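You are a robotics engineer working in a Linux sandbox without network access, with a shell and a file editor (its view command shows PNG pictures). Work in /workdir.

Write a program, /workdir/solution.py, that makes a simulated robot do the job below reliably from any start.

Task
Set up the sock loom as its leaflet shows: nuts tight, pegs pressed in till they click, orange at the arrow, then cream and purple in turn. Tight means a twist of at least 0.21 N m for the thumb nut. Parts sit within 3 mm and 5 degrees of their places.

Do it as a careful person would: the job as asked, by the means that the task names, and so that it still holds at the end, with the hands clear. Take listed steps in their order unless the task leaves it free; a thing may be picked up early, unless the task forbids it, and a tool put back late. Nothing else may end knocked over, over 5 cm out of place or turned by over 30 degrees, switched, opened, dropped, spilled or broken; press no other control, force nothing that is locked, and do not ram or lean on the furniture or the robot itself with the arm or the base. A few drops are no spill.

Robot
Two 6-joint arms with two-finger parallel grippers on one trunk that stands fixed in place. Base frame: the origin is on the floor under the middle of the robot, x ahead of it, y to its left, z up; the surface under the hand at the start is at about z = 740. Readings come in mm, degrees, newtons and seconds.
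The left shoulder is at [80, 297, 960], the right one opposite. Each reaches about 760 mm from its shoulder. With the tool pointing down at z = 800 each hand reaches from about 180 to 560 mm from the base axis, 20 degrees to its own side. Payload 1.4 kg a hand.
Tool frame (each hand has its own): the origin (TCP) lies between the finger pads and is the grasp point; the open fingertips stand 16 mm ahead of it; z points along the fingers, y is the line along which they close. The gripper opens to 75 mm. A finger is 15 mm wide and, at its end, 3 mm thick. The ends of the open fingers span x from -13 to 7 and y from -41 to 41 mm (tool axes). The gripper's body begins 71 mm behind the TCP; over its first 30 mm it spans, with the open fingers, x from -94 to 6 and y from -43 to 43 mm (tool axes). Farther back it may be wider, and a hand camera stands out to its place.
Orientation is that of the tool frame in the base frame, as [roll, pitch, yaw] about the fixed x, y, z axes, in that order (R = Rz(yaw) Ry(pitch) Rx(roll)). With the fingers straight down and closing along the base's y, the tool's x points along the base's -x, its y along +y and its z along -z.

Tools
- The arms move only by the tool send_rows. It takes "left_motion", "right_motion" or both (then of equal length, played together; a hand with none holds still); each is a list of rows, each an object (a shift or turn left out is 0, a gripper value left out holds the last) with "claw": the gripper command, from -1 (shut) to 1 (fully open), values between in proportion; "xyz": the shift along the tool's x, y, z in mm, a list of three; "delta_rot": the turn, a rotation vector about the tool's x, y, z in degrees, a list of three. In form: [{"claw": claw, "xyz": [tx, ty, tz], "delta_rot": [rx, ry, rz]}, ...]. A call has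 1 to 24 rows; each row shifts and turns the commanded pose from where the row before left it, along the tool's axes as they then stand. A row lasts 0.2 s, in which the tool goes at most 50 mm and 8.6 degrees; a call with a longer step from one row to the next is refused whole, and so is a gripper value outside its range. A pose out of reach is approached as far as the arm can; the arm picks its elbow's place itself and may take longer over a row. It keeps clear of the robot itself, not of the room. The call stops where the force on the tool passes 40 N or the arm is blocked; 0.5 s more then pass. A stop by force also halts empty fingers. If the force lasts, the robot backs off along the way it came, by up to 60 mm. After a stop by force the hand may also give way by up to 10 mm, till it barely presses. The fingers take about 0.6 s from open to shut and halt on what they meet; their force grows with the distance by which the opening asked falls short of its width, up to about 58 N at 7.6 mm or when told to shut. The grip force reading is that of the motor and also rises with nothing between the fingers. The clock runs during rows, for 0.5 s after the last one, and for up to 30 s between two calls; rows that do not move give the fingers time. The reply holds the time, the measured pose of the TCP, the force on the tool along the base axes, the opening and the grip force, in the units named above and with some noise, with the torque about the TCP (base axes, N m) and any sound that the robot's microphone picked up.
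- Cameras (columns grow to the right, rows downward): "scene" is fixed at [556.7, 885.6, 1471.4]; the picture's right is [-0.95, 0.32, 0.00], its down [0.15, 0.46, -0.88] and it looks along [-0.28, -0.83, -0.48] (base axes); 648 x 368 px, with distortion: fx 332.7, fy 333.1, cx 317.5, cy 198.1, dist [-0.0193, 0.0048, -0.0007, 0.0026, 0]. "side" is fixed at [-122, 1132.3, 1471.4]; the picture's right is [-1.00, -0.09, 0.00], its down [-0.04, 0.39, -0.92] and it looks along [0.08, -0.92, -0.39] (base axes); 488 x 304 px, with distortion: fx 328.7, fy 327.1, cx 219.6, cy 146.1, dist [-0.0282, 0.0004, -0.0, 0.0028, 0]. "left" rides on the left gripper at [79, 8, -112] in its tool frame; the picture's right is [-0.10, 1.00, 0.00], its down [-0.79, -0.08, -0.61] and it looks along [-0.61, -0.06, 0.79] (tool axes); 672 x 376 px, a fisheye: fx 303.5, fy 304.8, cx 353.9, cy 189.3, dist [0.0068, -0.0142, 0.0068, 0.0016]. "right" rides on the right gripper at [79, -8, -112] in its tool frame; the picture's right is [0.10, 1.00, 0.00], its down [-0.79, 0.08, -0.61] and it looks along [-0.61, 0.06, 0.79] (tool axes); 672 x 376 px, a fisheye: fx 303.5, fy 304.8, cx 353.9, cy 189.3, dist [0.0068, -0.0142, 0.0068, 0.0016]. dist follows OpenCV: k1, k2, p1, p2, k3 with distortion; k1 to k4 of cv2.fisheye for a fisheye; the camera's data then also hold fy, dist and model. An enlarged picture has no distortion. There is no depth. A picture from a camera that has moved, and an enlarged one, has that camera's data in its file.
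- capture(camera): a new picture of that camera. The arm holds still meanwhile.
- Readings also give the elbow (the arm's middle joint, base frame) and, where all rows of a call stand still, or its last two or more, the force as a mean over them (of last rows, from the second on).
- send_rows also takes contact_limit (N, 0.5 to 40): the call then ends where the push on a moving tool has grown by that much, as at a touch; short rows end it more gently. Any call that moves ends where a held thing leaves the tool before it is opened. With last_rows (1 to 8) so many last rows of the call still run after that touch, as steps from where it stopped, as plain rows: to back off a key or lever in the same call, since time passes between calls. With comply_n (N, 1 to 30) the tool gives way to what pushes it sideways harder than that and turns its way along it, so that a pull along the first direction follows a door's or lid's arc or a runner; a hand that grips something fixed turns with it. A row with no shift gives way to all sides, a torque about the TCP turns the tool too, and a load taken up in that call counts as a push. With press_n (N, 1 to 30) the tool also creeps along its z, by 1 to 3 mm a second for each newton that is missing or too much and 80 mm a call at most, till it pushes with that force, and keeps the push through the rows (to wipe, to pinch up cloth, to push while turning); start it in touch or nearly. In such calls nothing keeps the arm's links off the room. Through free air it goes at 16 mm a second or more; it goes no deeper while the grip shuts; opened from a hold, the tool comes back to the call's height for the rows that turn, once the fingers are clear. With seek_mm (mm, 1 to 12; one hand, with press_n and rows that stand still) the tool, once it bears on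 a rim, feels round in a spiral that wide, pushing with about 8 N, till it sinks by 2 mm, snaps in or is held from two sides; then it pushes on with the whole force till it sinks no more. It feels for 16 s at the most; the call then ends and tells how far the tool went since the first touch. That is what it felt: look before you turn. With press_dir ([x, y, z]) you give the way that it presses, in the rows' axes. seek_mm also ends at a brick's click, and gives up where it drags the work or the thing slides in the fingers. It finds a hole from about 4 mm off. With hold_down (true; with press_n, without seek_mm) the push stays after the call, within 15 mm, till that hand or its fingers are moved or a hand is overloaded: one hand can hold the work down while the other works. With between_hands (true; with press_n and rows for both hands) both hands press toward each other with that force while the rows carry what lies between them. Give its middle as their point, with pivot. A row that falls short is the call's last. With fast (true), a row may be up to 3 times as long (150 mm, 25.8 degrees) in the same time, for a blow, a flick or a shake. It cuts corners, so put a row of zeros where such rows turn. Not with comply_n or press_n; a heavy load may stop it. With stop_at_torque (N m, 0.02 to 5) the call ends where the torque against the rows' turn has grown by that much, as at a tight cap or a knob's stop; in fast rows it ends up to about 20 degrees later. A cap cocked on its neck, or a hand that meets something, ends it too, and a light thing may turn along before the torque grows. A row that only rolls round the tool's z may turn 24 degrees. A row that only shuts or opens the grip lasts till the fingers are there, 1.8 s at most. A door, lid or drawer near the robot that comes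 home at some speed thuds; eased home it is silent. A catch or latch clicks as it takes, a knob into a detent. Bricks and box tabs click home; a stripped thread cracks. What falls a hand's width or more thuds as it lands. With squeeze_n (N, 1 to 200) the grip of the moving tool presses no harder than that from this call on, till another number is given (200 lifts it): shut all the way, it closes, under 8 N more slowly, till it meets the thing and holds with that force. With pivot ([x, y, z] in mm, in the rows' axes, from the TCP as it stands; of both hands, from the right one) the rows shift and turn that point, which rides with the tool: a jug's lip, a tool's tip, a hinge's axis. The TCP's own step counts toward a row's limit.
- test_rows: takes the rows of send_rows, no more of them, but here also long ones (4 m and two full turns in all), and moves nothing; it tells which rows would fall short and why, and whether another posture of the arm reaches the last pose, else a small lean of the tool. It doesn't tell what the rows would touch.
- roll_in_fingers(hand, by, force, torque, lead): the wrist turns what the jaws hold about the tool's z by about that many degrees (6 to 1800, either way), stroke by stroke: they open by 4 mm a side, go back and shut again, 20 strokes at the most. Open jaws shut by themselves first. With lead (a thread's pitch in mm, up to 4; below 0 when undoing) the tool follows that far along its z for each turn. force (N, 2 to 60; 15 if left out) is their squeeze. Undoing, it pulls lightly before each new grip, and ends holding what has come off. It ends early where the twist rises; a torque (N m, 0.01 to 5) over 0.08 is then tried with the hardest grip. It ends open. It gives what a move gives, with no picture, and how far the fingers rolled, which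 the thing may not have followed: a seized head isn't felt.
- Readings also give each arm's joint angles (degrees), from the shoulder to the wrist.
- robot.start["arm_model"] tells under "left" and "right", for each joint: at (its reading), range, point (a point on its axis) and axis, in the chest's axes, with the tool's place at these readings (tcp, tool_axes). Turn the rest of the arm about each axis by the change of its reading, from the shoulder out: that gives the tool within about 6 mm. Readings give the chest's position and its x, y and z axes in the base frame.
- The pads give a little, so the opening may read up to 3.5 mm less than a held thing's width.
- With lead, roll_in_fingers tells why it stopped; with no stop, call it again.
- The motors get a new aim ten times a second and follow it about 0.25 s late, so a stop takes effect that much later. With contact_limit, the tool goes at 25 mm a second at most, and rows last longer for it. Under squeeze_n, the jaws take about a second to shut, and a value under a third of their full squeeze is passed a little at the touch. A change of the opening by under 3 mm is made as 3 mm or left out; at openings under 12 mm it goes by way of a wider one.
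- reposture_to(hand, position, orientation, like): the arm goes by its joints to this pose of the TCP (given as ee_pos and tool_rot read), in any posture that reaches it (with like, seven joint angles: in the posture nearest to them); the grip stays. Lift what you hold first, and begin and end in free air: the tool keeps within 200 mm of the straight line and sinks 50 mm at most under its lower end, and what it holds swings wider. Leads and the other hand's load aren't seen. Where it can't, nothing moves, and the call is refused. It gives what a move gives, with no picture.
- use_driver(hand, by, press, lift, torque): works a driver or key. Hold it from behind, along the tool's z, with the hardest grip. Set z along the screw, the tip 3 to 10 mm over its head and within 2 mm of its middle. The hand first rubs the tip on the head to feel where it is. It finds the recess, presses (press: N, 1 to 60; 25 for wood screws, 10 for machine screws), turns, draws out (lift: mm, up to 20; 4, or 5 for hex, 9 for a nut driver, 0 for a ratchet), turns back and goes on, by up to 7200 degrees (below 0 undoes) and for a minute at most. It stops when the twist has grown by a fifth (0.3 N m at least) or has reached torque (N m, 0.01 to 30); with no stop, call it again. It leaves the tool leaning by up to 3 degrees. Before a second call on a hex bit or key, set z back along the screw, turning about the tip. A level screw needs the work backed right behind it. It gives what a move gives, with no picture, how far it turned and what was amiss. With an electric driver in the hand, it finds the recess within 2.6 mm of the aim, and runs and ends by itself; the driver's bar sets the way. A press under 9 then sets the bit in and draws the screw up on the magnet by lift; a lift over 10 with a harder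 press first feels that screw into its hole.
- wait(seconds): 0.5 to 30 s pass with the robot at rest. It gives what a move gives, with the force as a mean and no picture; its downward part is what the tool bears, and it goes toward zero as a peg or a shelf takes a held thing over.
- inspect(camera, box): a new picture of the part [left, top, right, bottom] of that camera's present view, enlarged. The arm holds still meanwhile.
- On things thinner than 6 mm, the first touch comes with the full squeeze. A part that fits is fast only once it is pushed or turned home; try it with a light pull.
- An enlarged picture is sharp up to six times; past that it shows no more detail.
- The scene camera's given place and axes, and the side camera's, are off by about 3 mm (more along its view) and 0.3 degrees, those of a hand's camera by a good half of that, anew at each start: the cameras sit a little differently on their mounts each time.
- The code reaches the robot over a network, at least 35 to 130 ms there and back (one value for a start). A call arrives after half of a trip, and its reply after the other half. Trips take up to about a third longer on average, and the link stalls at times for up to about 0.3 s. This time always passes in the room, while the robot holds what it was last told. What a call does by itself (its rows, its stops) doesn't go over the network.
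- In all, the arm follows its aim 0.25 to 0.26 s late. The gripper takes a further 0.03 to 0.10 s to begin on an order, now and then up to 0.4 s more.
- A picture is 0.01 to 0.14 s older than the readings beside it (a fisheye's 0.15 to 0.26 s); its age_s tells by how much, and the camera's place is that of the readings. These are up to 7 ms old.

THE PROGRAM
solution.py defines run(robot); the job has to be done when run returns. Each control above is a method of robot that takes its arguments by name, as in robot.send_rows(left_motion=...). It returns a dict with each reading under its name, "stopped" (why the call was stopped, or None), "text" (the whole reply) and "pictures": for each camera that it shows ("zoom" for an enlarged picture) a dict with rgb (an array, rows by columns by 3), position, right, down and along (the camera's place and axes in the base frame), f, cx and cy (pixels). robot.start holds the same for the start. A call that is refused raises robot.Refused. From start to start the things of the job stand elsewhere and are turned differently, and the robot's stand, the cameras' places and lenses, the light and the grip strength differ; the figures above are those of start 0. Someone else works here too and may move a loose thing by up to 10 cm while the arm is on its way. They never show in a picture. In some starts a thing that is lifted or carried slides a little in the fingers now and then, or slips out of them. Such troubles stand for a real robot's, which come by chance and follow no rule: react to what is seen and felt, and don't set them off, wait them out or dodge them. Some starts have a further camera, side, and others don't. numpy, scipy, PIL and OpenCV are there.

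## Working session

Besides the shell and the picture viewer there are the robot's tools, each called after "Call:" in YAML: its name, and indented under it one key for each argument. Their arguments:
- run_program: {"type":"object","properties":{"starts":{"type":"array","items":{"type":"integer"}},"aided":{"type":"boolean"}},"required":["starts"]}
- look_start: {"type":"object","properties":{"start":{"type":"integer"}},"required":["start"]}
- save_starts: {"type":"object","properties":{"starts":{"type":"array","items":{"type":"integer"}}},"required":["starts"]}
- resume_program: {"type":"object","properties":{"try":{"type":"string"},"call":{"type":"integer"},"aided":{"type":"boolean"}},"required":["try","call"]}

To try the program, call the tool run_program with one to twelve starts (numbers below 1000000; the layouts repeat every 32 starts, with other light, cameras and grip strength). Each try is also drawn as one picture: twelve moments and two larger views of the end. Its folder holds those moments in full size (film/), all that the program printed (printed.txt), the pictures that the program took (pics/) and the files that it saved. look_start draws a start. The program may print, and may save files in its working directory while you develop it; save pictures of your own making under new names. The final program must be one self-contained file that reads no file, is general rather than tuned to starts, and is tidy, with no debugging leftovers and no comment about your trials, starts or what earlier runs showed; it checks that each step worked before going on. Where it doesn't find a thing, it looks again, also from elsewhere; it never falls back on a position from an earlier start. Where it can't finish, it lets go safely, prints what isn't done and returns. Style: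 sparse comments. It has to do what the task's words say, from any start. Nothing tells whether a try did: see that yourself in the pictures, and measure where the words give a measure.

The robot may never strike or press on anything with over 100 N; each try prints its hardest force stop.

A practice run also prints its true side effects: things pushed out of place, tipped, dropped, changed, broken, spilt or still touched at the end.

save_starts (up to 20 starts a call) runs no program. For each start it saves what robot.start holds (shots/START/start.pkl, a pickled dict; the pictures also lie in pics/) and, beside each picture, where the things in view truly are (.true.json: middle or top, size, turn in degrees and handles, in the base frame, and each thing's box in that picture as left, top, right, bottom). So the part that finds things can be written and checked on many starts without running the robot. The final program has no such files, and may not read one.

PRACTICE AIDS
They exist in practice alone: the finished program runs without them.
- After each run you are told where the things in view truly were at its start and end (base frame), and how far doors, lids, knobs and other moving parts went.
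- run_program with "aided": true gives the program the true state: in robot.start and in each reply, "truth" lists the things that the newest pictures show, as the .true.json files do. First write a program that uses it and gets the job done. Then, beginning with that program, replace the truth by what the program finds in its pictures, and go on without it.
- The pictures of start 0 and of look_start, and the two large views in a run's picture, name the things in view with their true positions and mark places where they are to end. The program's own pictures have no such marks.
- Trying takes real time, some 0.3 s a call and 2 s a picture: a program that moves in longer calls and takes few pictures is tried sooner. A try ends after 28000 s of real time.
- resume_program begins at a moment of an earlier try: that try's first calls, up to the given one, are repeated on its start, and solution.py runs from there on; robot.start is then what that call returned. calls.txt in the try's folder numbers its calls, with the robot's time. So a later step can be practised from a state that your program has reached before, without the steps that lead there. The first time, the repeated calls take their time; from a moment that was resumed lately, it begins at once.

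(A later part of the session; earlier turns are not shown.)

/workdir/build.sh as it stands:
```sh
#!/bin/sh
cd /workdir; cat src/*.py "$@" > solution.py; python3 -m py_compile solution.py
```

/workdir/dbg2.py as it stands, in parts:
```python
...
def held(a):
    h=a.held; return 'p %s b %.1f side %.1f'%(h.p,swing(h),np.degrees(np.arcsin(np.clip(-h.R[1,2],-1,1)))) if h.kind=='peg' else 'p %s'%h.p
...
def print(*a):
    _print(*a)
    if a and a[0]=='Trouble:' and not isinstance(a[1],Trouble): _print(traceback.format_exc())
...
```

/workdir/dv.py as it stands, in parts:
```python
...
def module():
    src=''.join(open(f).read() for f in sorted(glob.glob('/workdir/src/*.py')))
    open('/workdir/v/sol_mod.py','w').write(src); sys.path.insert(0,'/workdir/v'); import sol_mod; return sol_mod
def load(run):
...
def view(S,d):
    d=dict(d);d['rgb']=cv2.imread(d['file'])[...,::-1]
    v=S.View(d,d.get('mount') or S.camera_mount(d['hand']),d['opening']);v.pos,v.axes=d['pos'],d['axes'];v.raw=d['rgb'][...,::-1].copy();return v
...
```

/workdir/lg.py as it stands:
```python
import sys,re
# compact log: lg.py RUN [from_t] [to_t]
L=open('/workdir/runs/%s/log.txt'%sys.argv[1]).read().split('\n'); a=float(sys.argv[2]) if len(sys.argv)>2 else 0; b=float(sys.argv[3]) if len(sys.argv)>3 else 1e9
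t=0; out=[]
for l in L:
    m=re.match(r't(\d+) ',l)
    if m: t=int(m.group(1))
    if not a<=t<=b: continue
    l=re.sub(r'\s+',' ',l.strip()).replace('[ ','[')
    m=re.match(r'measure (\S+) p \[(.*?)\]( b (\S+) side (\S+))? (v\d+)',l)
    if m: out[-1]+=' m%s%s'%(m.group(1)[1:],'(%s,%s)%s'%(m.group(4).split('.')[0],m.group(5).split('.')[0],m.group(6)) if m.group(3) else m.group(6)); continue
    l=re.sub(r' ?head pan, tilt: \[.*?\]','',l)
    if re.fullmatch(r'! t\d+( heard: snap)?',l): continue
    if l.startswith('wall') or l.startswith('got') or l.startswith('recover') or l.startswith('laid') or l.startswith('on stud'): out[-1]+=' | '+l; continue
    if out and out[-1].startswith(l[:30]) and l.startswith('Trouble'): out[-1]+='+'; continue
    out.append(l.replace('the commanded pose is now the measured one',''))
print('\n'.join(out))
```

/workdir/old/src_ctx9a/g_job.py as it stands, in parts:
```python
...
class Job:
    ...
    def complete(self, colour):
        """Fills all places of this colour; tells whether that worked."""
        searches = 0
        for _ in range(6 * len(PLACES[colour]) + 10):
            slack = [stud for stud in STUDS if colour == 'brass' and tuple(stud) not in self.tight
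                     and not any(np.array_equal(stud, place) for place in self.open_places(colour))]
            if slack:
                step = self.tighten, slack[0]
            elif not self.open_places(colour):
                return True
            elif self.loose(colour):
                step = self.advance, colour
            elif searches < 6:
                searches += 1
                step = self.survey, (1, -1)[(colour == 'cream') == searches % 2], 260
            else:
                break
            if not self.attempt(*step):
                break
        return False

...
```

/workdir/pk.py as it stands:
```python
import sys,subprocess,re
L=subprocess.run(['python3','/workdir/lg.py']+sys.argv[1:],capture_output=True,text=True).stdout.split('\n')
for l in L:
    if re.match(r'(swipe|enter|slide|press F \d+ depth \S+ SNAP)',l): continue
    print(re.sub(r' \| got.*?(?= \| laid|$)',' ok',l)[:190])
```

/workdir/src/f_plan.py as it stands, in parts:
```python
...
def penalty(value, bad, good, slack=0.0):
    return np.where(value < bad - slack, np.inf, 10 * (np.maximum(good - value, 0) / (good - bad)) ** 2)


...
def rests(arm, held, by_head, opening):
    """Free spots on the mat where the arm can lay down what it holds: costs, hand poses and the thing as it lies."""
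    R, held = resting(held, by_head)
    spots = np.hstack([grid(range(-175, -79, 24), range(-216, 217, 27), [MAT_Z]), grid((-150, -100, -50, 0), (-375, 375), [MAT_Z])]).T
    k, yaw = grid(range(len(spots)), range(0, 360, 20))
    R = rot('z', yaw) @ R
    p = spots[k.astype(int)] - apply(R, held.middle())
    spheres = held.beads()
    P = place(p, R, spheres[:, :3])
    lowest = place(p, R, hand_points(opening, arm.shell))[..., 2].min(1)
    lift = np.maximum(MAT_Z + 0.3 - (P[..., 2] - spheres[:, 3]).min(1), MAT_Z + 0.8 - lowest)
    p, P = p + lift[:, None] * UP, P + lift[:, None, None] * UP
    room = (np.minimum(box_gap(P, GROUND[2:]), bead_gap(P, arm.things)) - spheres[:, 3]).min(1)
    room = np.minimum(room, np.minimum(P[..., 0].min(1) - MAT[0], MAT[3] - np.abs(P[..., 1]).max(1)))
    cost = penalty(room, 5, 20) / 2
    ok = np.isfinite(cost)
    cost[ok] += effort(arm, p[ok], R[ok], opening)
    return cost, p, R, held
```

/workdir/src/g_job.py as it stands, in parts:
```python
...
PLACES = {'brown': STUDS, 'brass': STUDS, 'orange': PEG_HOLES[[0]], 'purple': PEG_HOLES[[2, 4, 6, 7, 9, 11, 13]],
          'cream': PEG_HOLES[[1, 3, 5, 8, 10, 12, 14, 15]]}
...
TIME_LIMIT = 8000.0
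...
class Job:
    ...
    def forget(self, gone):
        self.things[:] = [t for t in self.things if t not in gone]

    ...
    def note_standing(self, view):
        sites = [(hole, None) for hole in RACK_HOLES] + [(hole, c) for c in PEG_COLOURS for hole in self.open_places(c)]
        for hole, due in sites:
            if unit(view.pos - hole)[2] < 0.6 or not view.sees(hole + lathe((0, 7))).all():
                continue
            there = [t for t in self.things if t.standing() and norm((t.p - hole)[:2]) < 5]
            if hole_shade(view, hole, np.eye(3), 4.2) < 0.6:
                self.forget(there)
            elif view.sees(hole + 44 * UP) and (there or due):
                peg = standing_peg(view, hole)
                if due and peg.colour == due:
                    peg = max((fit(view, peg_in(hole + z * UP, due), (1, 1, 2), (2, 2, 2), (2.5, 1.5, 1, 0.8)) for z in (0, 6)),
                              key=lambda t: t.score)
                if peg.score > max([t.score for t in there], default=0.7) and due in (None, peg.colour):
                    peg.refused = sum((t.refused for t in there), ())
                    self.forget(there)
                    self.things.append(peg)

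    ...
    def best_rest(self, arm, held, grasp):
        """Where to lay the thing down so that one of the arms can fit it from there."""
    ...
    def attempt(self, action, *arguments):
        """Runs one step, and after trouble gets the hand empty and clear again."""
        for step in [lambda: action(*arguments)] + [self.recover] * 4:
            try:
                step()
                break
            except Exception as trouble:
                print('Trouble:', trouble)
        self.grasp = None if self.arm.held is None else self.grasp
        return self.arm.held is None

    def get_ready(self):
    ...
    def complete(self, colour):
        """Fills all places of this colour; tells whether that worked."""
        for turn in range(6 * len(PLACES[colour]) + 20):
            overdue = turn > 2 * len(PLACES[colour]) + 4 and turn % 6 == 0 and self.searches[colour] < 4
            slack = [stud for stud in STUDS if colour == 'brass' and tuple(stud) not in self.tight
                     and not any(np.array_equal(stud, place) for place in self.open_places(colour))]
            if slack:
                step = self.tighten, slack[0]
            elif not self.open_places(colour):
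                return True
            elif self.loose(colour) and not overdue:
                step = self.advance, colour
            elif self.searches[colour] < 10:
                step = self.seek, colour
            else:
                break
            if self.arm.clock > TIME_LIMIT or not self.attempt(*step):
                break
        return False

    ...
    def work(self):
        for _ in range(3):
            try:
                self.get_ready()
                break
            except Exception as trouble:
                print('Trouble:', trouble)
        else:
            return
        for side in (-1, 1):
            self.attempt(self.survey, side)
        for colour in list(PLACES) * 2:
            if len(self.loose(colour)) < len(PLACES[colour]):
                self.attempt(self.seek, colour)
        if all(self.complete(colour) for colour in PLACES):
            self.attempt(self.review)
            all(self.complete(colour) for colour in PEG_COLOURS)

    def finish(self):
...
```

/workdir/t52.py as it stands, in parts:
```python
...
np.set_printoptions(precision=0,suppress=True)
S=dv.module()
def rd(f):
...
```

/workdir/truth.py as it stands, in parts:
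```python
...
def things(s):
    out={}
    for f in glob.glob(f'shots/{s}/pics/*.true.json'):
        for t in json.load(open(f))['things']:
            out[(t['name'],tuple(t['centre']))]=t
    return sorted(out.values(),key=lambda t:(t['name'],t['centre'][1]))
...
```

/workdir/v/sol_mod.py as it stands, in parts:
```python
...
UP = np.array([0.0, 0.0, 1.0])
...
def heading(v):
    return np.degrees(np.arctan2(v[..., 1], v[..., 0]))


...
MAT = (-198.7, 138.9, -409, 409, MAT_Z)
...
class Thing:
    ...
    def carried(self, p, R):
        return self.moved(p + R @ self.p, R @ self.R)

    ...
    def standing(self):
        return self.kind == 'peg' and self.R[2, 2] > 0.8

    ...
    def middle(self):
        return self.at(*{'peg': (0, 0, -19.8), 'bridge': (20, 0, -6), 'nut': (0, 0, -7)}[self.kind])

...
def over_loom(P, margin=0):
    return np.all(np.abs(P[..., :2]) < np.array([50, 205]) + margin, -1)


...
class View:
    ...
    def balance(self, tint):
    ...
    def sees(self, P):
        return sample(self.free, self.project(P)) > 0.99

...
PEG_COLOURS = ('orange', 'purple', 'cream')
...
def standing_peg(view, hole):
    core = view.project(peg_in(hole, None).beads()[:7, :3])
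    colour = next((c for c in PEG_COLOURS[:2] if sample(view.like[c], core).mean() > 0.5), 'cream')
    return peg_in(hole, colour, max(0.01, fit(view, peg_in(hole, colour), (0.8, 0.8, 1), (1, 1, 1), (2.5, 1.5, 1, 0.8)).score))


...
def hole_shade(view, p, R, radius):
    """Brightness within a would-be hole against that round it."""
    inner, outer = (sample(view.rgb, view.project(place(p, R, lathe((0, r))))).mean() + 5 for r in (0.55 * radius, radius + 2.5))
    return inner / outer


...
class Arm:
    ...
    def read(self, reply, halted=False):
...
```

```bash
cd /workdir && python3 - <<'E'
import re
def sub(f,a,b):
    s=open(f).read(); assert s.count(a)==1,(f,a); open(f,'w').write(s.replace(a,b))
g='src/g_job.py'
sub(g,"""            if hole_shade(view, hole, np.eye(3), 4.2) < 0.6:
                self.forget(there)
            elif view.sees(hole + 44 * UP) and (there or due):
""","""            if hole_shade(view, hole, np.eye(3), 4.2) < 0.6 and not (there and standing_peg(view, hole).score > 0.6):
                self.forget(there)
            elif view.sees(hole + 44 * UP):
""")
sub(g,"default=0.7) and due in","default=0.7 if due else 0.5) and due in")
f='src/f_plan.py'
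sub(f,"""    room = np.minimum(room, np.minimum(P[..., 0].min(1) - MAT[0], MAT[3] - np.abs(P[..., 1]).max(1)))
    cost = penalty(room, 5, 20) / 2
""","""    to_edge = np.c_[P[..., 0].min(1) - MAT[0], MAT[3] - np.abs(P[..., 1]).max(1)]
    rolling = np.abs(np.cross(R @ held.R[:, 2], UP))[:, :2] + 1e-6
    cost = penalty(np.minimum(room, to_edge.min(1)), 5, 20) / 2 + penalty((to_edge / rolling).min(1), 5, 80)
""")
E
python3 pk.py 044_start2057 | cut -c1-200; python3 pk.py 044_start2071 | grep -B2 -A2 Trouble
```

```text
t67 survey {'brown': 1, 'brass': 1, 'orange': 0, 'purple': 0, 'cream': 8, None: 8} v17
t105 survey {'brown': 2, 'brass': 2, 'orange': 1, 'purple': 7, 'cream': 8, None: 0} v25
t105 PICK left brown [-202.5 160.4 756.4] h77 e2 s0.78 yaw -103 lean -22 side 14 open 60 w 43 cost 7.9 d0.7 v25 ok
rails [(759.3, 759.4)] | on stud yaw 90 lean -14 side -4 t169
confirm brown [94.4 -54.9 756.4] h87 e-0 s0.89 True t177
t177 CARRY right brown [94.9 -55. 756.3] h86 e-0 s0.97 yaw 52 lean 49 side -7 open 72 w 43 cost 44.7 d3.7 v30
Trouble: the fingers do not get down | recover t207 [88.5 -68.6 778.7] w 71.9 v31
t224 CARRY right brown [94.7 -55. 755.9] h87 e-0 s0.86 yaw 52 lean 48 side -7 open 72 w 43 cost 50.3 d3.7 v34
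Trouble: the fingers do not get down | recover t249 [88.7 -94.2 777.1] w 71.9 v35
t274 CARRY right brown [94.8 -54.7 756. ] h87 e-2 s0.84 yaw 52 lean 48 side -0 open 75 w 43 cost 40.9 d0.7 v40
Trouble: the fingers do not get down | recover t298 [92.8 -88.6 771. ] w 74.9 v41
t323 CARRY right brown [96.8 -55. 756.2] h86 e-1 s0.96 yaw 52 lean 48 side -7 open 72 w 43 cost 40.1 d2.2 v46
Trouble: the fingers do not get down | recover t347 [94.3 -31.6 772.6] w 71.9 v47
t368 CARRY right brown [96.9 -54.7 755.8] h86 e-2 s0.87 yaw 51 lean 48 side -0 open 75 w 43 cost 46.9 d0.7 v51
Trouble: the fingers do not get down | recover t394 [92.9 -93.1 769.4] w 74.9 v52
t418 CARRY right brown [97.5 -55. 756.3] h87 e-1 s0.90 yaw 52 lean 48 side -7 open 72 w 43 cost 44.5 d2.2 v57
Trouble: the fingers did not shut on the bridge | recover t450 [94.9 -30.6 774.3] w 35.0 v58
t467 CARRY right brown [102.5 -56.8 756.2] h76 e-1 s0.82 yaw 56 lean 48 side -7 open 72 w 43 cost 32.1 d0.7 v61 ok | laid yaw 0 lean 52 side 2 [-131.6 -100.6 812.2]
confirm brown [-123.1 -107.6 765.7] h-1 e1 s0.82 False t529
t529 PICK right brown [-134.1 -113.6 756.3] h-1 e-1 s0.86 yaw -1 lean 34 side 1 open 60 w 43 cost 11.8 d0.7 v65
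Trouble: the fingers do not get down | recover t548 [-143.2 -110.4 771. ] w 60.1 v66
t565 PICK right brown [-134.1 -113.9 756. ] h-1 e-1 s0.90 yaw -1 lean 24 side 0 open 60 w 43 cost 13.6 d0.7 v69 ok
rails [(760.3, 761.1)] | on stud yaw 91 lean 26 side -5 t853
t853 PICK right brass [-159.3 1.8 761. ] h4 e-20 s0.74 yaw 0 lean 14 side 10 open 45 w 27 cost 1.0 d0.7 v83 ok
t907 tighten [0. -173. 785.]
tight right yaw 11 lean 26 side -0 55 [0.09, 0.08, 0.1, 0.08, 0.12, 0.11, 0.12, 0.34, 0.4, 0.24, 0.21, 0.23, 0.32, 0.5]
t1229 PICK left brass [-129.4 89.9 759.2] h0 e0 s0.93 yaw 15 lean 35 side 0 open 45 w 27 cost 1.0 d0.7 v89 ok
t1333 tighten [0. 173. 785.]
tight left yaw 33 lean 30 side -0 51 [0.11, 0.11, 0.13, 0.15, 0.14, 0.08, 0.08, 0.14, 0.15, 0.27, 0.37, 0.39, 0.45, 0.52]
t1652 PICK left orange [-9. 363.3 758.2] h-55 e-2 s0.78 yaw 125 lean -27 side -0 open 27 w 13 cost 11.1 d0.7 head v96 ok
t1726 PICK left purple [-131.8 367.1 757.9] h-117 e-1 s0.83 yaw 63 lean -6 side -0 open 27 w 13 cost 11.5 d0.7 head v102 ok
t1806 PICK left purple [-108.7 221.5 757.5] h-62 e2 s0.80 yaw -62 lean 28 side 0 open 27 w 13 cost 17.8 d0.7 head v109 ok
t1988 PICK left purple [-11.1 233.7 757.4] h51 e0 s0.66 yaw -129 lean -20 side 10 open 20 w 13 cost 19.5 d0.7 head v132
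Trouble: the fingers do not get down | recover t2008 [-25.2 217.3 778.7] w 19.5 v133
t2024 PICK left purple [-11.8 233.3 757.9] h50 e-1 s0.78 yaw 50 lean 46 side 0 open 20 w 13 cost 21.5 d0.7 head v136
Trouble: the fingers do not get down | recover t2042 [-25.6 215. 770.9] w 19.5 v137
t2063 CARRY left purple [-12. 232.9 757.8] h51 e-1 s0.72 yaw 51 lean 31 side 0 open 26 w 10 cost 3.3 d0.7 v141 ok | laid yaw -60 lean 30 side -0 [-157.5 -47.2 805.9]
t2112 PICK right purple [-150.4 -60.9 757.4] h-61 e0 s0.76 yaw 119 lean -10 side 0 open 27 w 13 cost 8.8 d0.7 head v144 ok
t2228 CARRY left purple [-70.1 229.4 758. ] h-119 e-1 s0.84 yaw 61 lean 19 side -0 open 19 w 10 cost 0.7 d0.7 v156 ok | laid yaw -80 lean 20 side -0 [-151.7 59.8 803.8]
t2279 PICK right purple [-154.2 54. 757.8] h99 e-1 s0.80 yaw -81 lean -21 side -0 open 27 w 13 cost 10.7 d0.7 head v159 ok
t2360 CARRY left purple [52. 352.2 757.8] h-178 e-1 s0.83 yaw 3 lean 40 side -18 open 38 w 10 cost 6.2 d0.7 v166 ok | laid yaw -80 lean 41 side 0 [-146. -47.1 806.9]
confirm purple [-146.2 -58.9 761.9] h100 e1 s0.83 False t2414
t2414 PICK right purple [-135.5 -54.6 757.7] h99 e-1 s0.69 yaw -81 lean -6 side -0 open 27 w 13 cost 12.4 d0.7 head v170 ok
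t2518 CARRY left purple [130. 352.6 757.3] h-115 e9 s0.67 yaw 43 lean 50 side -15 open 38 w 10 cost 13.5 d0.7 v178 ok | laid yaw -80 lean 39 side -0 [-151.6 -15.5 808.4]
confirm purple [-151.9 -26.7 758.1] h100 e-0 s0.67 True t2579
t2579 PICK right purple [-145. -22.9 757.9] h105 e-1 s0.86 yaw -75 lean -6 side -0 open 27 w 13 cost 13.6 d0.7 head v182 ok
t2681 CARRY left purple [52.8 241.7 757.7] h-11 e-1 s0.61 yaw -10 lean 42 side 18 open 38 w 10 cost 7.1 d0.7 v190 ok | laid yaw 60 lean 40 side 0 [-137.1 152.3 806.1]
confirm purple [-127.8 161.7 758.6] h60 e0 s0.61 True t2735
t2735 PICK left purple [-125.5 153. 757.7] h60 e-1 s0.80 yaw -120 lean -6 side -0 open 27 w 13 cost 17.6 d0.7 head v194 ok
t2813 PICK right cream STAND [-77. -275. 779.] h-180 e90 s0.80 yaw -60 lean 30 side 0 open 23 w 13 cost 3.7 d0.7 head v200 ok
press F 20 depth 10.3 none ()
draws_out True False 822:819.0 827:824.3 842:838.9 w 12.9 t2873 v208 m.99(30,-0)v209 m.93(29,-0)v210
t2918 PICK right cream STAND [-145. -275. 779.] h-180 e90 s0.76 yaw -90 lean 30 side 0 open 23 w 13 cost 3.6 d0.7 head v214 ok
t3005 PICK right cream STAND [-43. -320. 779.] h-180 e90 s0.76 yaw -45 lean 35 side 0 open 23 w 13 cost 5.7 d0.7 head v224 ok
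t3074 CARRY right cream [-27.4 -384.9 757.6] h-144 e-0 s0.82 yaw -54 lean 35 side -0 open 67 w 51 cost 1.1 d0.7 v231 ok | laid yaw 120 lean 20 side 0 [-149. 25.4 805. ]
t3119 PICK left cream [-151.6 30.7 758.4] h31 e-2 s0.82 yaw -149 lean -12 side -0 open 27 w 13 cost 10.6 d0.7 head v234 ok
t3204 CARRY right cream [-30.2 -236.4 757.8] h-40 e-1 s0.77 yaw -40 lean 31 side 0 open 19 w 10 cost 0.8 d0.7 v240 ok | laid yaw -60 lean 30 side 0 [-108.1 -154.4 806.8]
t3248 PICK right cream [-104.7 -161.9 758.4] h-60 e0 s0.77 yaw 120 lean -5 side 0 open 27 w 13 cost 13.2 d0.7 head v243 ok
t3324 CARRY right cream [32.3 -236.7 757.8] h14 e-1 s0.72 yaw 14 lean 31 side 0 open 19 w 10 cost 3.2 d0.7 v249 ok | laid yaw 80 lean 30 side -0 [-104. -169.7 805.4]
t3364 PICK right cream [-103.6 -162. 758.5] h80 e-0 s0.75 yaw -100 lean -5 side -0 open 27 w 13 cost 15.9 d0.7 head v252 ok
t3453 CARRY right cream [124.7 -346.2 757.9] h46 e-1 s0.69 yaw -36 lean 50 side 1 open 67 w 51 cost 16.3 d0.7 v258
Trouble: the fingers did not shut on the cream peg | recover t3476 [113.9 -339.2 767. ] w 42.9 v259
t3494 CARRY right cream [130.3 -343.3 757.1] h36 e2 s0.80 yaw 36 lean 58 side -10 open 20 w 13 cost 14.3 d0.7 head v262 ok
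! t3537 stopped in row 12 (right hand): the held thing left the tool; 
Trouble: stopped in row 12 (right hand): the held thing left the tool;  | recover t3538 [-175.8 -11.4 780.6] w 0.3 v264
t3555 PICK left cream [-148.8 -2.1 758. ] h20 e-1 s0.97 yaw -160 lean -41 side -0 open 27 w 13 cost 13.3 d0.7 head v267 ok
press F 20 depth 9.6 none ()
draws_out True False 815:807.3 819:811.9 820:812.5 824:817.1 835:827.4 w 12.9 t3635 v275 m.97(46,4)v276 m.69(46,4)v277
t3659 CARRY right cream [-103.8 -352.5 758.1] h-8 e-2 s0.75 yaw -90 lean 10 side 2 open 67 w 51 cost 0.9 d0.7 v278 ok | laid yaw -20 lean 20 side 0 [-178.6 54.5 804.3]
confirm cream [-166.2 47.5 757.8] h60 e-1 s0.69 True t3712
t3712 PICK left cream [-167.2 50. 758. ] h59 e-2 s0.58 yaw -121 lean -7 side -0 open 27 w 13 cost 16.7 d0.7 head v282 ok
t3821 review v295
The loom is set up.
END t3826 open {'brown': 0, 'brass': 0, 'orange': 0, 'purple': 0, 'cream': 0} tight 2 fails 11 cpu 322 MB 348


tight left yaw 35 lean 0 side 0 45 [0.06, 0.1, 0.07, 0.08, 0.08, 0.06, 0.1, 0.17, 0.3, 0.42, 0.32, 0.24, 0.32, 0.48]
t880 PICK left orange [-24.8 352.6 758. ] h-176 e-1 s0.75 yaw 4 lean 4 side -0 open 20 w 13 cost 18.6 d0.7 head v45
Trouble: the fingers do not get down | recover t898 [-7.1 353.8 777.3] w 20.2 v46
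t917 CARRY left orange [-23.9 351.8 757.9] h-177 e-1 s0.57 yaw 93 lean 10 side 1 open 67 w 51 cost 0.7 d0.7 v50 ok | laid yaw -20 lean 20 side 0 [-106.6 163. 805.4]
confirm orange [-95.7 158.6 757.9] h69 e-1 s0.56 True t965
--
t1162 PICK left purple [-54.5 407.3 755.9] h109 e5 s0.77 yaw -71 lean -5 side 0 open 27 w 13 cost 9.6 d0.7 head v75 ok
! t1192 stopped in row 1 (left hand): the held thing left the tool; 
Trouble: stopped in row 1 (left hand): the held thing left the tool;  | recover t1193 [-44.8 366.5 831.4] w 0.0 v76
t1211 PICK right purple [-181. 281.8 758.1] h82 e-2 s0.59 yaw 82 lean 42 side 0 open 20 w 13 cost 8.9 d0.7 head v80 ok
t1291 PICK left purple [-81.6 393.3 764.6] h-96 e-28 s0.63 yaw 84 lean -33 side -0 open 20 w 13 cost 12.1 d0.7 head v87 ok
--
t2526 PICK right cream [-170.3 -78.9 757.8] h-81 e-0 s0.83 yaw 99 lean -10 side -0 open 27 w 13 cost 9.0 d0.7 head v213 ok
t2608 CARRY right cream [-210.7 -328.1 753.3] h4 e-20 s0.72 yaw 4 lean -0 side 0 open 26 w 10 cost 1.4 d0.7 v222
Trouble: the fingers did not shut on the cream peg | recover t2632 [-217.3 -328.1 760.7] w 12.8 v223
t2647 CARRY right cream [-210. -327.5 753.4] h3 e-20 s0.84 yaw 3 lean -15 side 0 open 27 w 13 cost 4.3 d0.7 head v226 ok | laid yaw 160 lean -35 side 1 [-134.3 48. 802.1]
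t2694 PICK right cream [-150.8 56.6 758.2] h157 e-2 s0.79 yaw -23 lean -2 side -0 open 27 w 13 cost 11.7 d0.7 head v229 ok
```

```bash
cd /workdir && cat t50.py | head -30; grep -h "draws_out" runs/044_*/log.txt | awk '{print $2,$3}' | sort | uniq -c; python3 lg.py 044_start2056 1005 1220 | cut -c1-220
```

```text
import re,glob,numpy as np,pickle
np.set_printoptions(precision=1,suppress=True,linewidth=200)
rows=[]
for f in sorted(glob.glob('runs/03[2469]_start*/log.txt')+glob.glob('runs/04[01]_start*/log.txt')):
    z=None; cur=None; col=None; rev=False
    for l in open(f):
        l=re.sub(r'\s+',' ',l.strip()).replace('[ ','[').replace(' ]',']')
        if 'review' in l: rev=True
        m=re.match(r't\d+ (PICK|CARRY) \w+ (\w+)',l)
        if m: z=None; col=m[2]
        m=re.match(r'enter \[(.*?)\].*seen \[(.*?)\] IN',l)
        if m: z=float(m[2].split()[2]); hole=m[1]
        m=re.match(r'(press|rock) F (\S+) depth (\S+) (\w+)',l)
        if m and m[1]=='press': cur=dict(run=f[5:-8],col=col,z=z,hole=hole,d=float(m[3]),snap=m[4]=='SNAP',rock=None,out=None,rev=rev); rows.append(cur)
        if m and m[1]=='rock': cur['rock']=(float(m[3]),m[4]=='SNAP')
        m=re.match(r'draws_out (\w+)',l)
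        if m and cur and cur['out'] is None: cur['out']=m[1]=='True'
print('direct snaps',sum(r['snap'] for r in rows),'enter z pct',np.percentile([r['z'] for r in rows if r['snap'] and r['z'] is not None],(0,0.5,1,5,50,95)))
print('  deep enters that snapped',[(r['run'],r['z']) for r in rows if r['snap'] and r['z'] is not None and r['z']<-6])
print('rock snaps: press depth',sorted((r['d'],r['z'] or 0) for r in rows if r['rock'] and r['rock'][1]))
N=[r for r in rows if r['rock'] and not r['rock'][1] and not r['rev']]
F=[r for r in N if r['z'] is not None and r['z']<-7]
print('free',len(F),'colours',{c:sum(r['col']==c for r in F) for c in ('cream','purple','orange')},'out',sum(bool(r['out']) for r in F),'press depth',np.percentile([r['d'] for r in F],(0,2,5,50,95,98,100)),'rock',np.percentile([r['rock'][0] for r in F],(0,5,50,90,95,100)))
print('others')
for r in N:
    if r not in F and r['z'] is not None: print('  ',r['run'],r['col'],r['hole'],r['z'],r['d'],r['rock'][0],r['out'])
print('regrips',[(r['d'],r['rock'][0],r['out']) for r in N if r['z'] is None])
rise=[]
for run in sorted(glob.glob('runs/039_*')+glob.glob('runs/04[01]_*')):
    V=[];f=open(run+'/views.pkl','rb')
     18 True False
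t1005 PICK left orange [-16.4 427. 747. ] h171 e-2 s0.62 yaw -9 lean 8 side -0 open 20 w 13 cost 20.1 d0.7 head v57 | got w 13.3 p [0. -4. 10.4] b 100.0 side -0.0
swipe to 25.0 from 100 | wall [94.9 305.3 803.5] yaw 0 lean 55 side 0 gain -67 n 15 m.96(38,-5)v59 m.97(38,-5)v61 m.80(31,-6)v62
enter [-33.1 90.1] yaw -35 q2 94 [0. 0.] seen [2.3 0.3 -3.2] miss m.97(39,-6)v64 m.81(33,-6)v65
enter [-33. 90.] yaw -35 q2 96 [-0.9 0.1] seen [6.4 -0. -4.7] miss m.97(40,-6)v67 m.87(34,-6)v69 m.96(39,-6)v70 m.81(33,-6)v71
enter [-33. 90.] yaw -35 q2 96 [-1.7 0.3] seen [6.3 -0.1 -4.6] miss m.97(39,-6)v73 m.86(33,-6)v75 m.96(39,-6)v76 m.80(32,-6)v77
enter [-32.9 89.9] yaw -35 q2 96 [-0.9 0.1] seen [2.1 0.1 -3.3] miss m.92(36,-6)v79 m.80(33,-6)v80
enter [-33. 90.1] yaw -35 q2 93 [-0.8 -0. ] seen [5.7 -0.1 -4.6] miss m.97(40,-6)v82 m.88(34,-6)v84 m.95(39,-6)v85 m.75(37,-7)v86
enter [-33. 90.] yaw -35 q2 96 [-1.8 -0. ] seen [4.8 0.4 -3.7] miss m.88(36,-6)v88 m.94(42,-6)v89 m.78(32,-7)v90
enter [-33. 89.9] yaw -35 q2 100 [-0.7 -0.8] seen [1.5 0.2 -2.5] miss
swipe to 25.0 from 42 | wall [-38.1 255.7 808.8] yaw -90 lean 25 side 0 gain -17 n 5 m.98(23,-7)v92 m.98(23,-7)v94 m.89(22,-6)v95
enter [-32.9 90.1] yaw -35 q2 69 [-1.5 0.6] seen [2.1 -0.1 -3.4] IN
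press F 16 depth 10.1 SNAP ()
```

```bash
cd /workdir && python3 - <<'E'
def sub(f,a,b):
    s=open(f).read(); assert s.count(a)==1,(f,a); open(f,'w').write(s.replace(a,b))
g='src/g_job.py'
sub(g,'''        """Runs one step, and after trouble gets the hand empty and clear again."""
''','''        """Runs one step, and after trouble gets the hand empty and clear again. False once the job cannot go on."""
        if self.arm.held or self.arm.clock > TIME_LIMIT:
            return False
''')
sub(g,"""        self.grasp = None if self.arm.held is None else self.grasp
        return self.arm.held is None
""","""        self.grasp = None
        return True
""")
sub(g,"if self.arm.clock > TIME_LIMIT or not self.attempt(*step):","if not self.attempt(*step):")
sub(g,"""        if all(self.complete(colour) for colour in PLACES):
            self.attempt(self.review)
            all(self.complete(colour) for colour in PEG_COLOURS)
""","""        if self.complete('brown') and self.complete('brass'):
            for colour in PEG_COLOURS:
                self.complete(colour)
            self.attempt(self.review)
            for colour in PEG_COLOURS:
                self.complete(colour)
""")
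E
cat > t54.py <<'E'
import dv,numpy as np,pickle,sys,glob,types
np.set_printoptions(precision=0,suppress=True)
S=dv.module()
start=pickle.load(open(sorted(glob.glob('shots/*/start.pkl'))[0],'rb'))
def job_at(V,n,things):
    job=S.Job(types.SimpleNamespace(start=start))
    for arm in job.arms:
        d=[x for x in V[:n+1] if x['hand']==arm.hand][-1]
        arm.errors,arm.q,arm.cmd,arm.motor,arm.opening,arm.mount=d['errors'],d['q'],d['cmd'],d['motor'],d['opening'],d['mount']
    job.things[:]=[S.Thing(*t) for t in things]
    for t in job.things: t.fixed=bool(S.over_loom(t.p) and t.p[2]>765)
    job.arm=[a for a in job.arms if a.hand==V[n]['hand']][0]
    return job
for run in sys.argv[1:]:
    V=dv.load(run)
    for a,b in zip(V,V[1:]):
        if a['tag']=='lay' and a['held'] and not b['held']:
            job=job_at(V,a['n'],a['things'][:-1]);held=S.Thing(*a['held'])
            w=a['opening'];g=types.SimpleNamespace(by_head=12.3<w<20,opening=67 if w>40 else 26)
            total,p,R,ly=job.best_rest(job.arm,held,g)
            t=ly.carried(p,R);o=held.carried(*a['tool'])
            print(run,held.kind,'%.0f'%w,'was',o.middle()[:2],'%.0f'%S.heading(o.R[:,2]),'now',t.middle()[:2],'%.0f'%S.heading(t.R[:,2]),'cost %.1f'%total,flush=True)
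if '044_start2051' in sys.argv:
    V=dv.load('044_start2051')
    for n,src in ((18,17),(22,21)):
        job=job_at(V,n,V[src]['things']);v=dv.view(S,V[n]);v.balance(V[n]['tint']);job.note_standing(v)
        print(n,[(t.colour,t.p,round(t.score,2)) for t in job.things if t.standing() and t.p[1]>0])
E
python3 -c "import dv;dv.module()"; sed -i 's/^S=dv.module()$/sys.path.insert(0,"v");import sol_mod as S/' t54.py
time (OMP_NUM_THREADS=1 python3 t54.py 044_start2056 044_start2051 > v/o1.txt 2>&1 & OMP_NUM_THREADS=1 python3 t54.py 044_start2057 044_start2048 > v/o2.txt 2>&1; wait); cat v/o1.txt v/o2.txt
```

```text
044_start2056 bridge 34 was [-128.  136.] 12 now [-100.  375.] -169 cost 2.0
044_start2056 peg 51 was [-157.   84.] -51 now [-127.  108.] 150 cost 8.0
044_start2056 peg 52 was [-130.  109.] 150 now [-127.  108.] 150 cost 8.9
044_start2056 peg 51 was [-178.   28.] 70 now [-127.  108.] 150 cost 10.1
044_start2051 peg 10 was [-154.  160.] -60 now [-103.  162.] -80 cost 7.1
044_start2051 peg 13 was [-155.  216.] -61 now [-127.  216.] -140 cost 7.3
044_start2051 peg 13 was [-129.  160.] -60 now [-103.  189.] -80 cost 6.9
044_start2051 peg 51 was [-153.  185.] 150 now [-127.  189.] 150 cost 8.0
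044_start2051 peg 10 was [-157.    0.] -80 now [-103.   54.] -80 cost 7.9
044_start2051 peg 51 was [-180.  162.] 110 now [-151.  189.] 150 cost 9.6
18 [('purple', array([-77., 275., 799.]), np.float64(0.8)), ('purple', array([-145.,  275.,  799.]), np.float64(0.84))]
22 [('purple', array([-77., 275., 799.]), np.float64(0.8)), ('purple', array([-145.,  275.,  799.]), np.float64(0.82))]
044_start2057 bridge 42 was [-133. -112.] 32 now [-127. -108.] 105 cost 11.5
044_start2057 peg 10 was [-157.  -55.] 119 now [-127.  -54.] 140 cost 9.6
044_start2057 peg 10 was [-155.   57.] -80 now [-127.  162.] -120 cost 12.9
044_start2057 peg 10 was [-159.  -52.] -81 now [-127.  -54.] -80 cost 12.7
044_start2057 peg 9 was [-157.  -24.] -80 now [-127.  -54.] -80 cost 13.9
044_start2057 peg 10 was [-131.  162.] -120 now [-127.  108.] -140 cost 17.6
044_start2057 peg 51 was [-155.   27.] -149 now [-127. -108.] 130 cost 12.9
044_start2057 peg 10 was [-106. -160.] 121 now [-127.  -54.] 140 cost 13.2
044_start2057 peg 10 was [-107. -162.] -100 now [-127.   81.] -140 cost 15.1
044_start2057 peg 12 was [-150.   -1.] -160 now [-151.   -0.] -160 cost 15.8
044_start2057 peg 51 was [-181.   56.] -109 now [-151.  -81.] -170 cost 21.8
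044_start2048 peg 10 was [-130.  -27.] -80 now [-103.    0.] -80 cost 6.7
044_start2048 peg 51 was [-105.  110.] 150 now [-103.   27.] 70 cost 6.7
044_start2048 peg 51 was [-155. -190.] 10 now [-103. -162.] -10 cost 7.2
044_start2048 peg 51 was [-131.   79.] 50 now [-103.   81.] -130 cost 7.1
real	0m28.953s
user	0m43.004s
sys	0m1.869s
```

```bash
cd /workdir && cp -r src old/src_045 && ./build.sh && python3 -c "import solution; print(solution.run)" && wc -l solution.py && awk 'length>140' solution.py | wc -l; grep -n -E "open\(|pickle|LOG|import " solution.py; grep -n "#" solution.py | cut -c1-150
```

```text
<function run at 0x7f0cf04651c0>
2040 solution.py
0
5:import contextlib
6:import itertools
7:from collections import namedtuple
9:import cv2
10:import numpy as np
11:from numpy.linalg import norm
12:from scipy.spatial.transform import Rotation
66:# ---------------------------------------------------------------- kinematics
126:# The read pose is off the true one by joint errors (offset, sine, cosine, sag) and small link errors.
146:# ---------------------------------------------------------------- the kit and the hand
162:TRUNK = np.array([(-100, 160, -420, 420, 850)], float)  # the robot's plate, in the base frame
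178:# Convex pieces. A peg's origin is its head's middle, with z towards the head; a bridge's is the top of its stud hole,
179:# with x towards its peg hole; a nut's is the middle of its top.
310:# ---------------------------------------------------------------- pictures
490:# ---------------------------------------------------------------- finding things
757:# ---------------------------------------------------------------- arms
767:BERTH = 28.0  # kept from everything at speed, where the soft joints stray from their path
847:    # -- moving
922:                under_way = up + (over - up) / 10  # the friction is made up for from here on
1015:    # -- looking
1142:# ---------------------------------------------------------------- planning
1375:# ---------------------------------------------------------------- the job
1383:END_ON = -36.0  # the swing at which a held peg hides behind its head
1385:NUT_LOW = NUT_TOP + 2.5  # from here on the twist is read more often
1386:TIGHT = 0.38  # N m over the free-running twist, with a margin for the joints' friction
1456:    # -- knowing where things are
1555:    # -- choosing
1648:    # -- handling
1679:        if grasp.dip > 1:  # tilted fingers scoop the thing towards the lower one
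1682:        arm.grip(grasp.width - 8 if grasp.width > 20 else 0, 18)  # a miss must not shove the thing far
```

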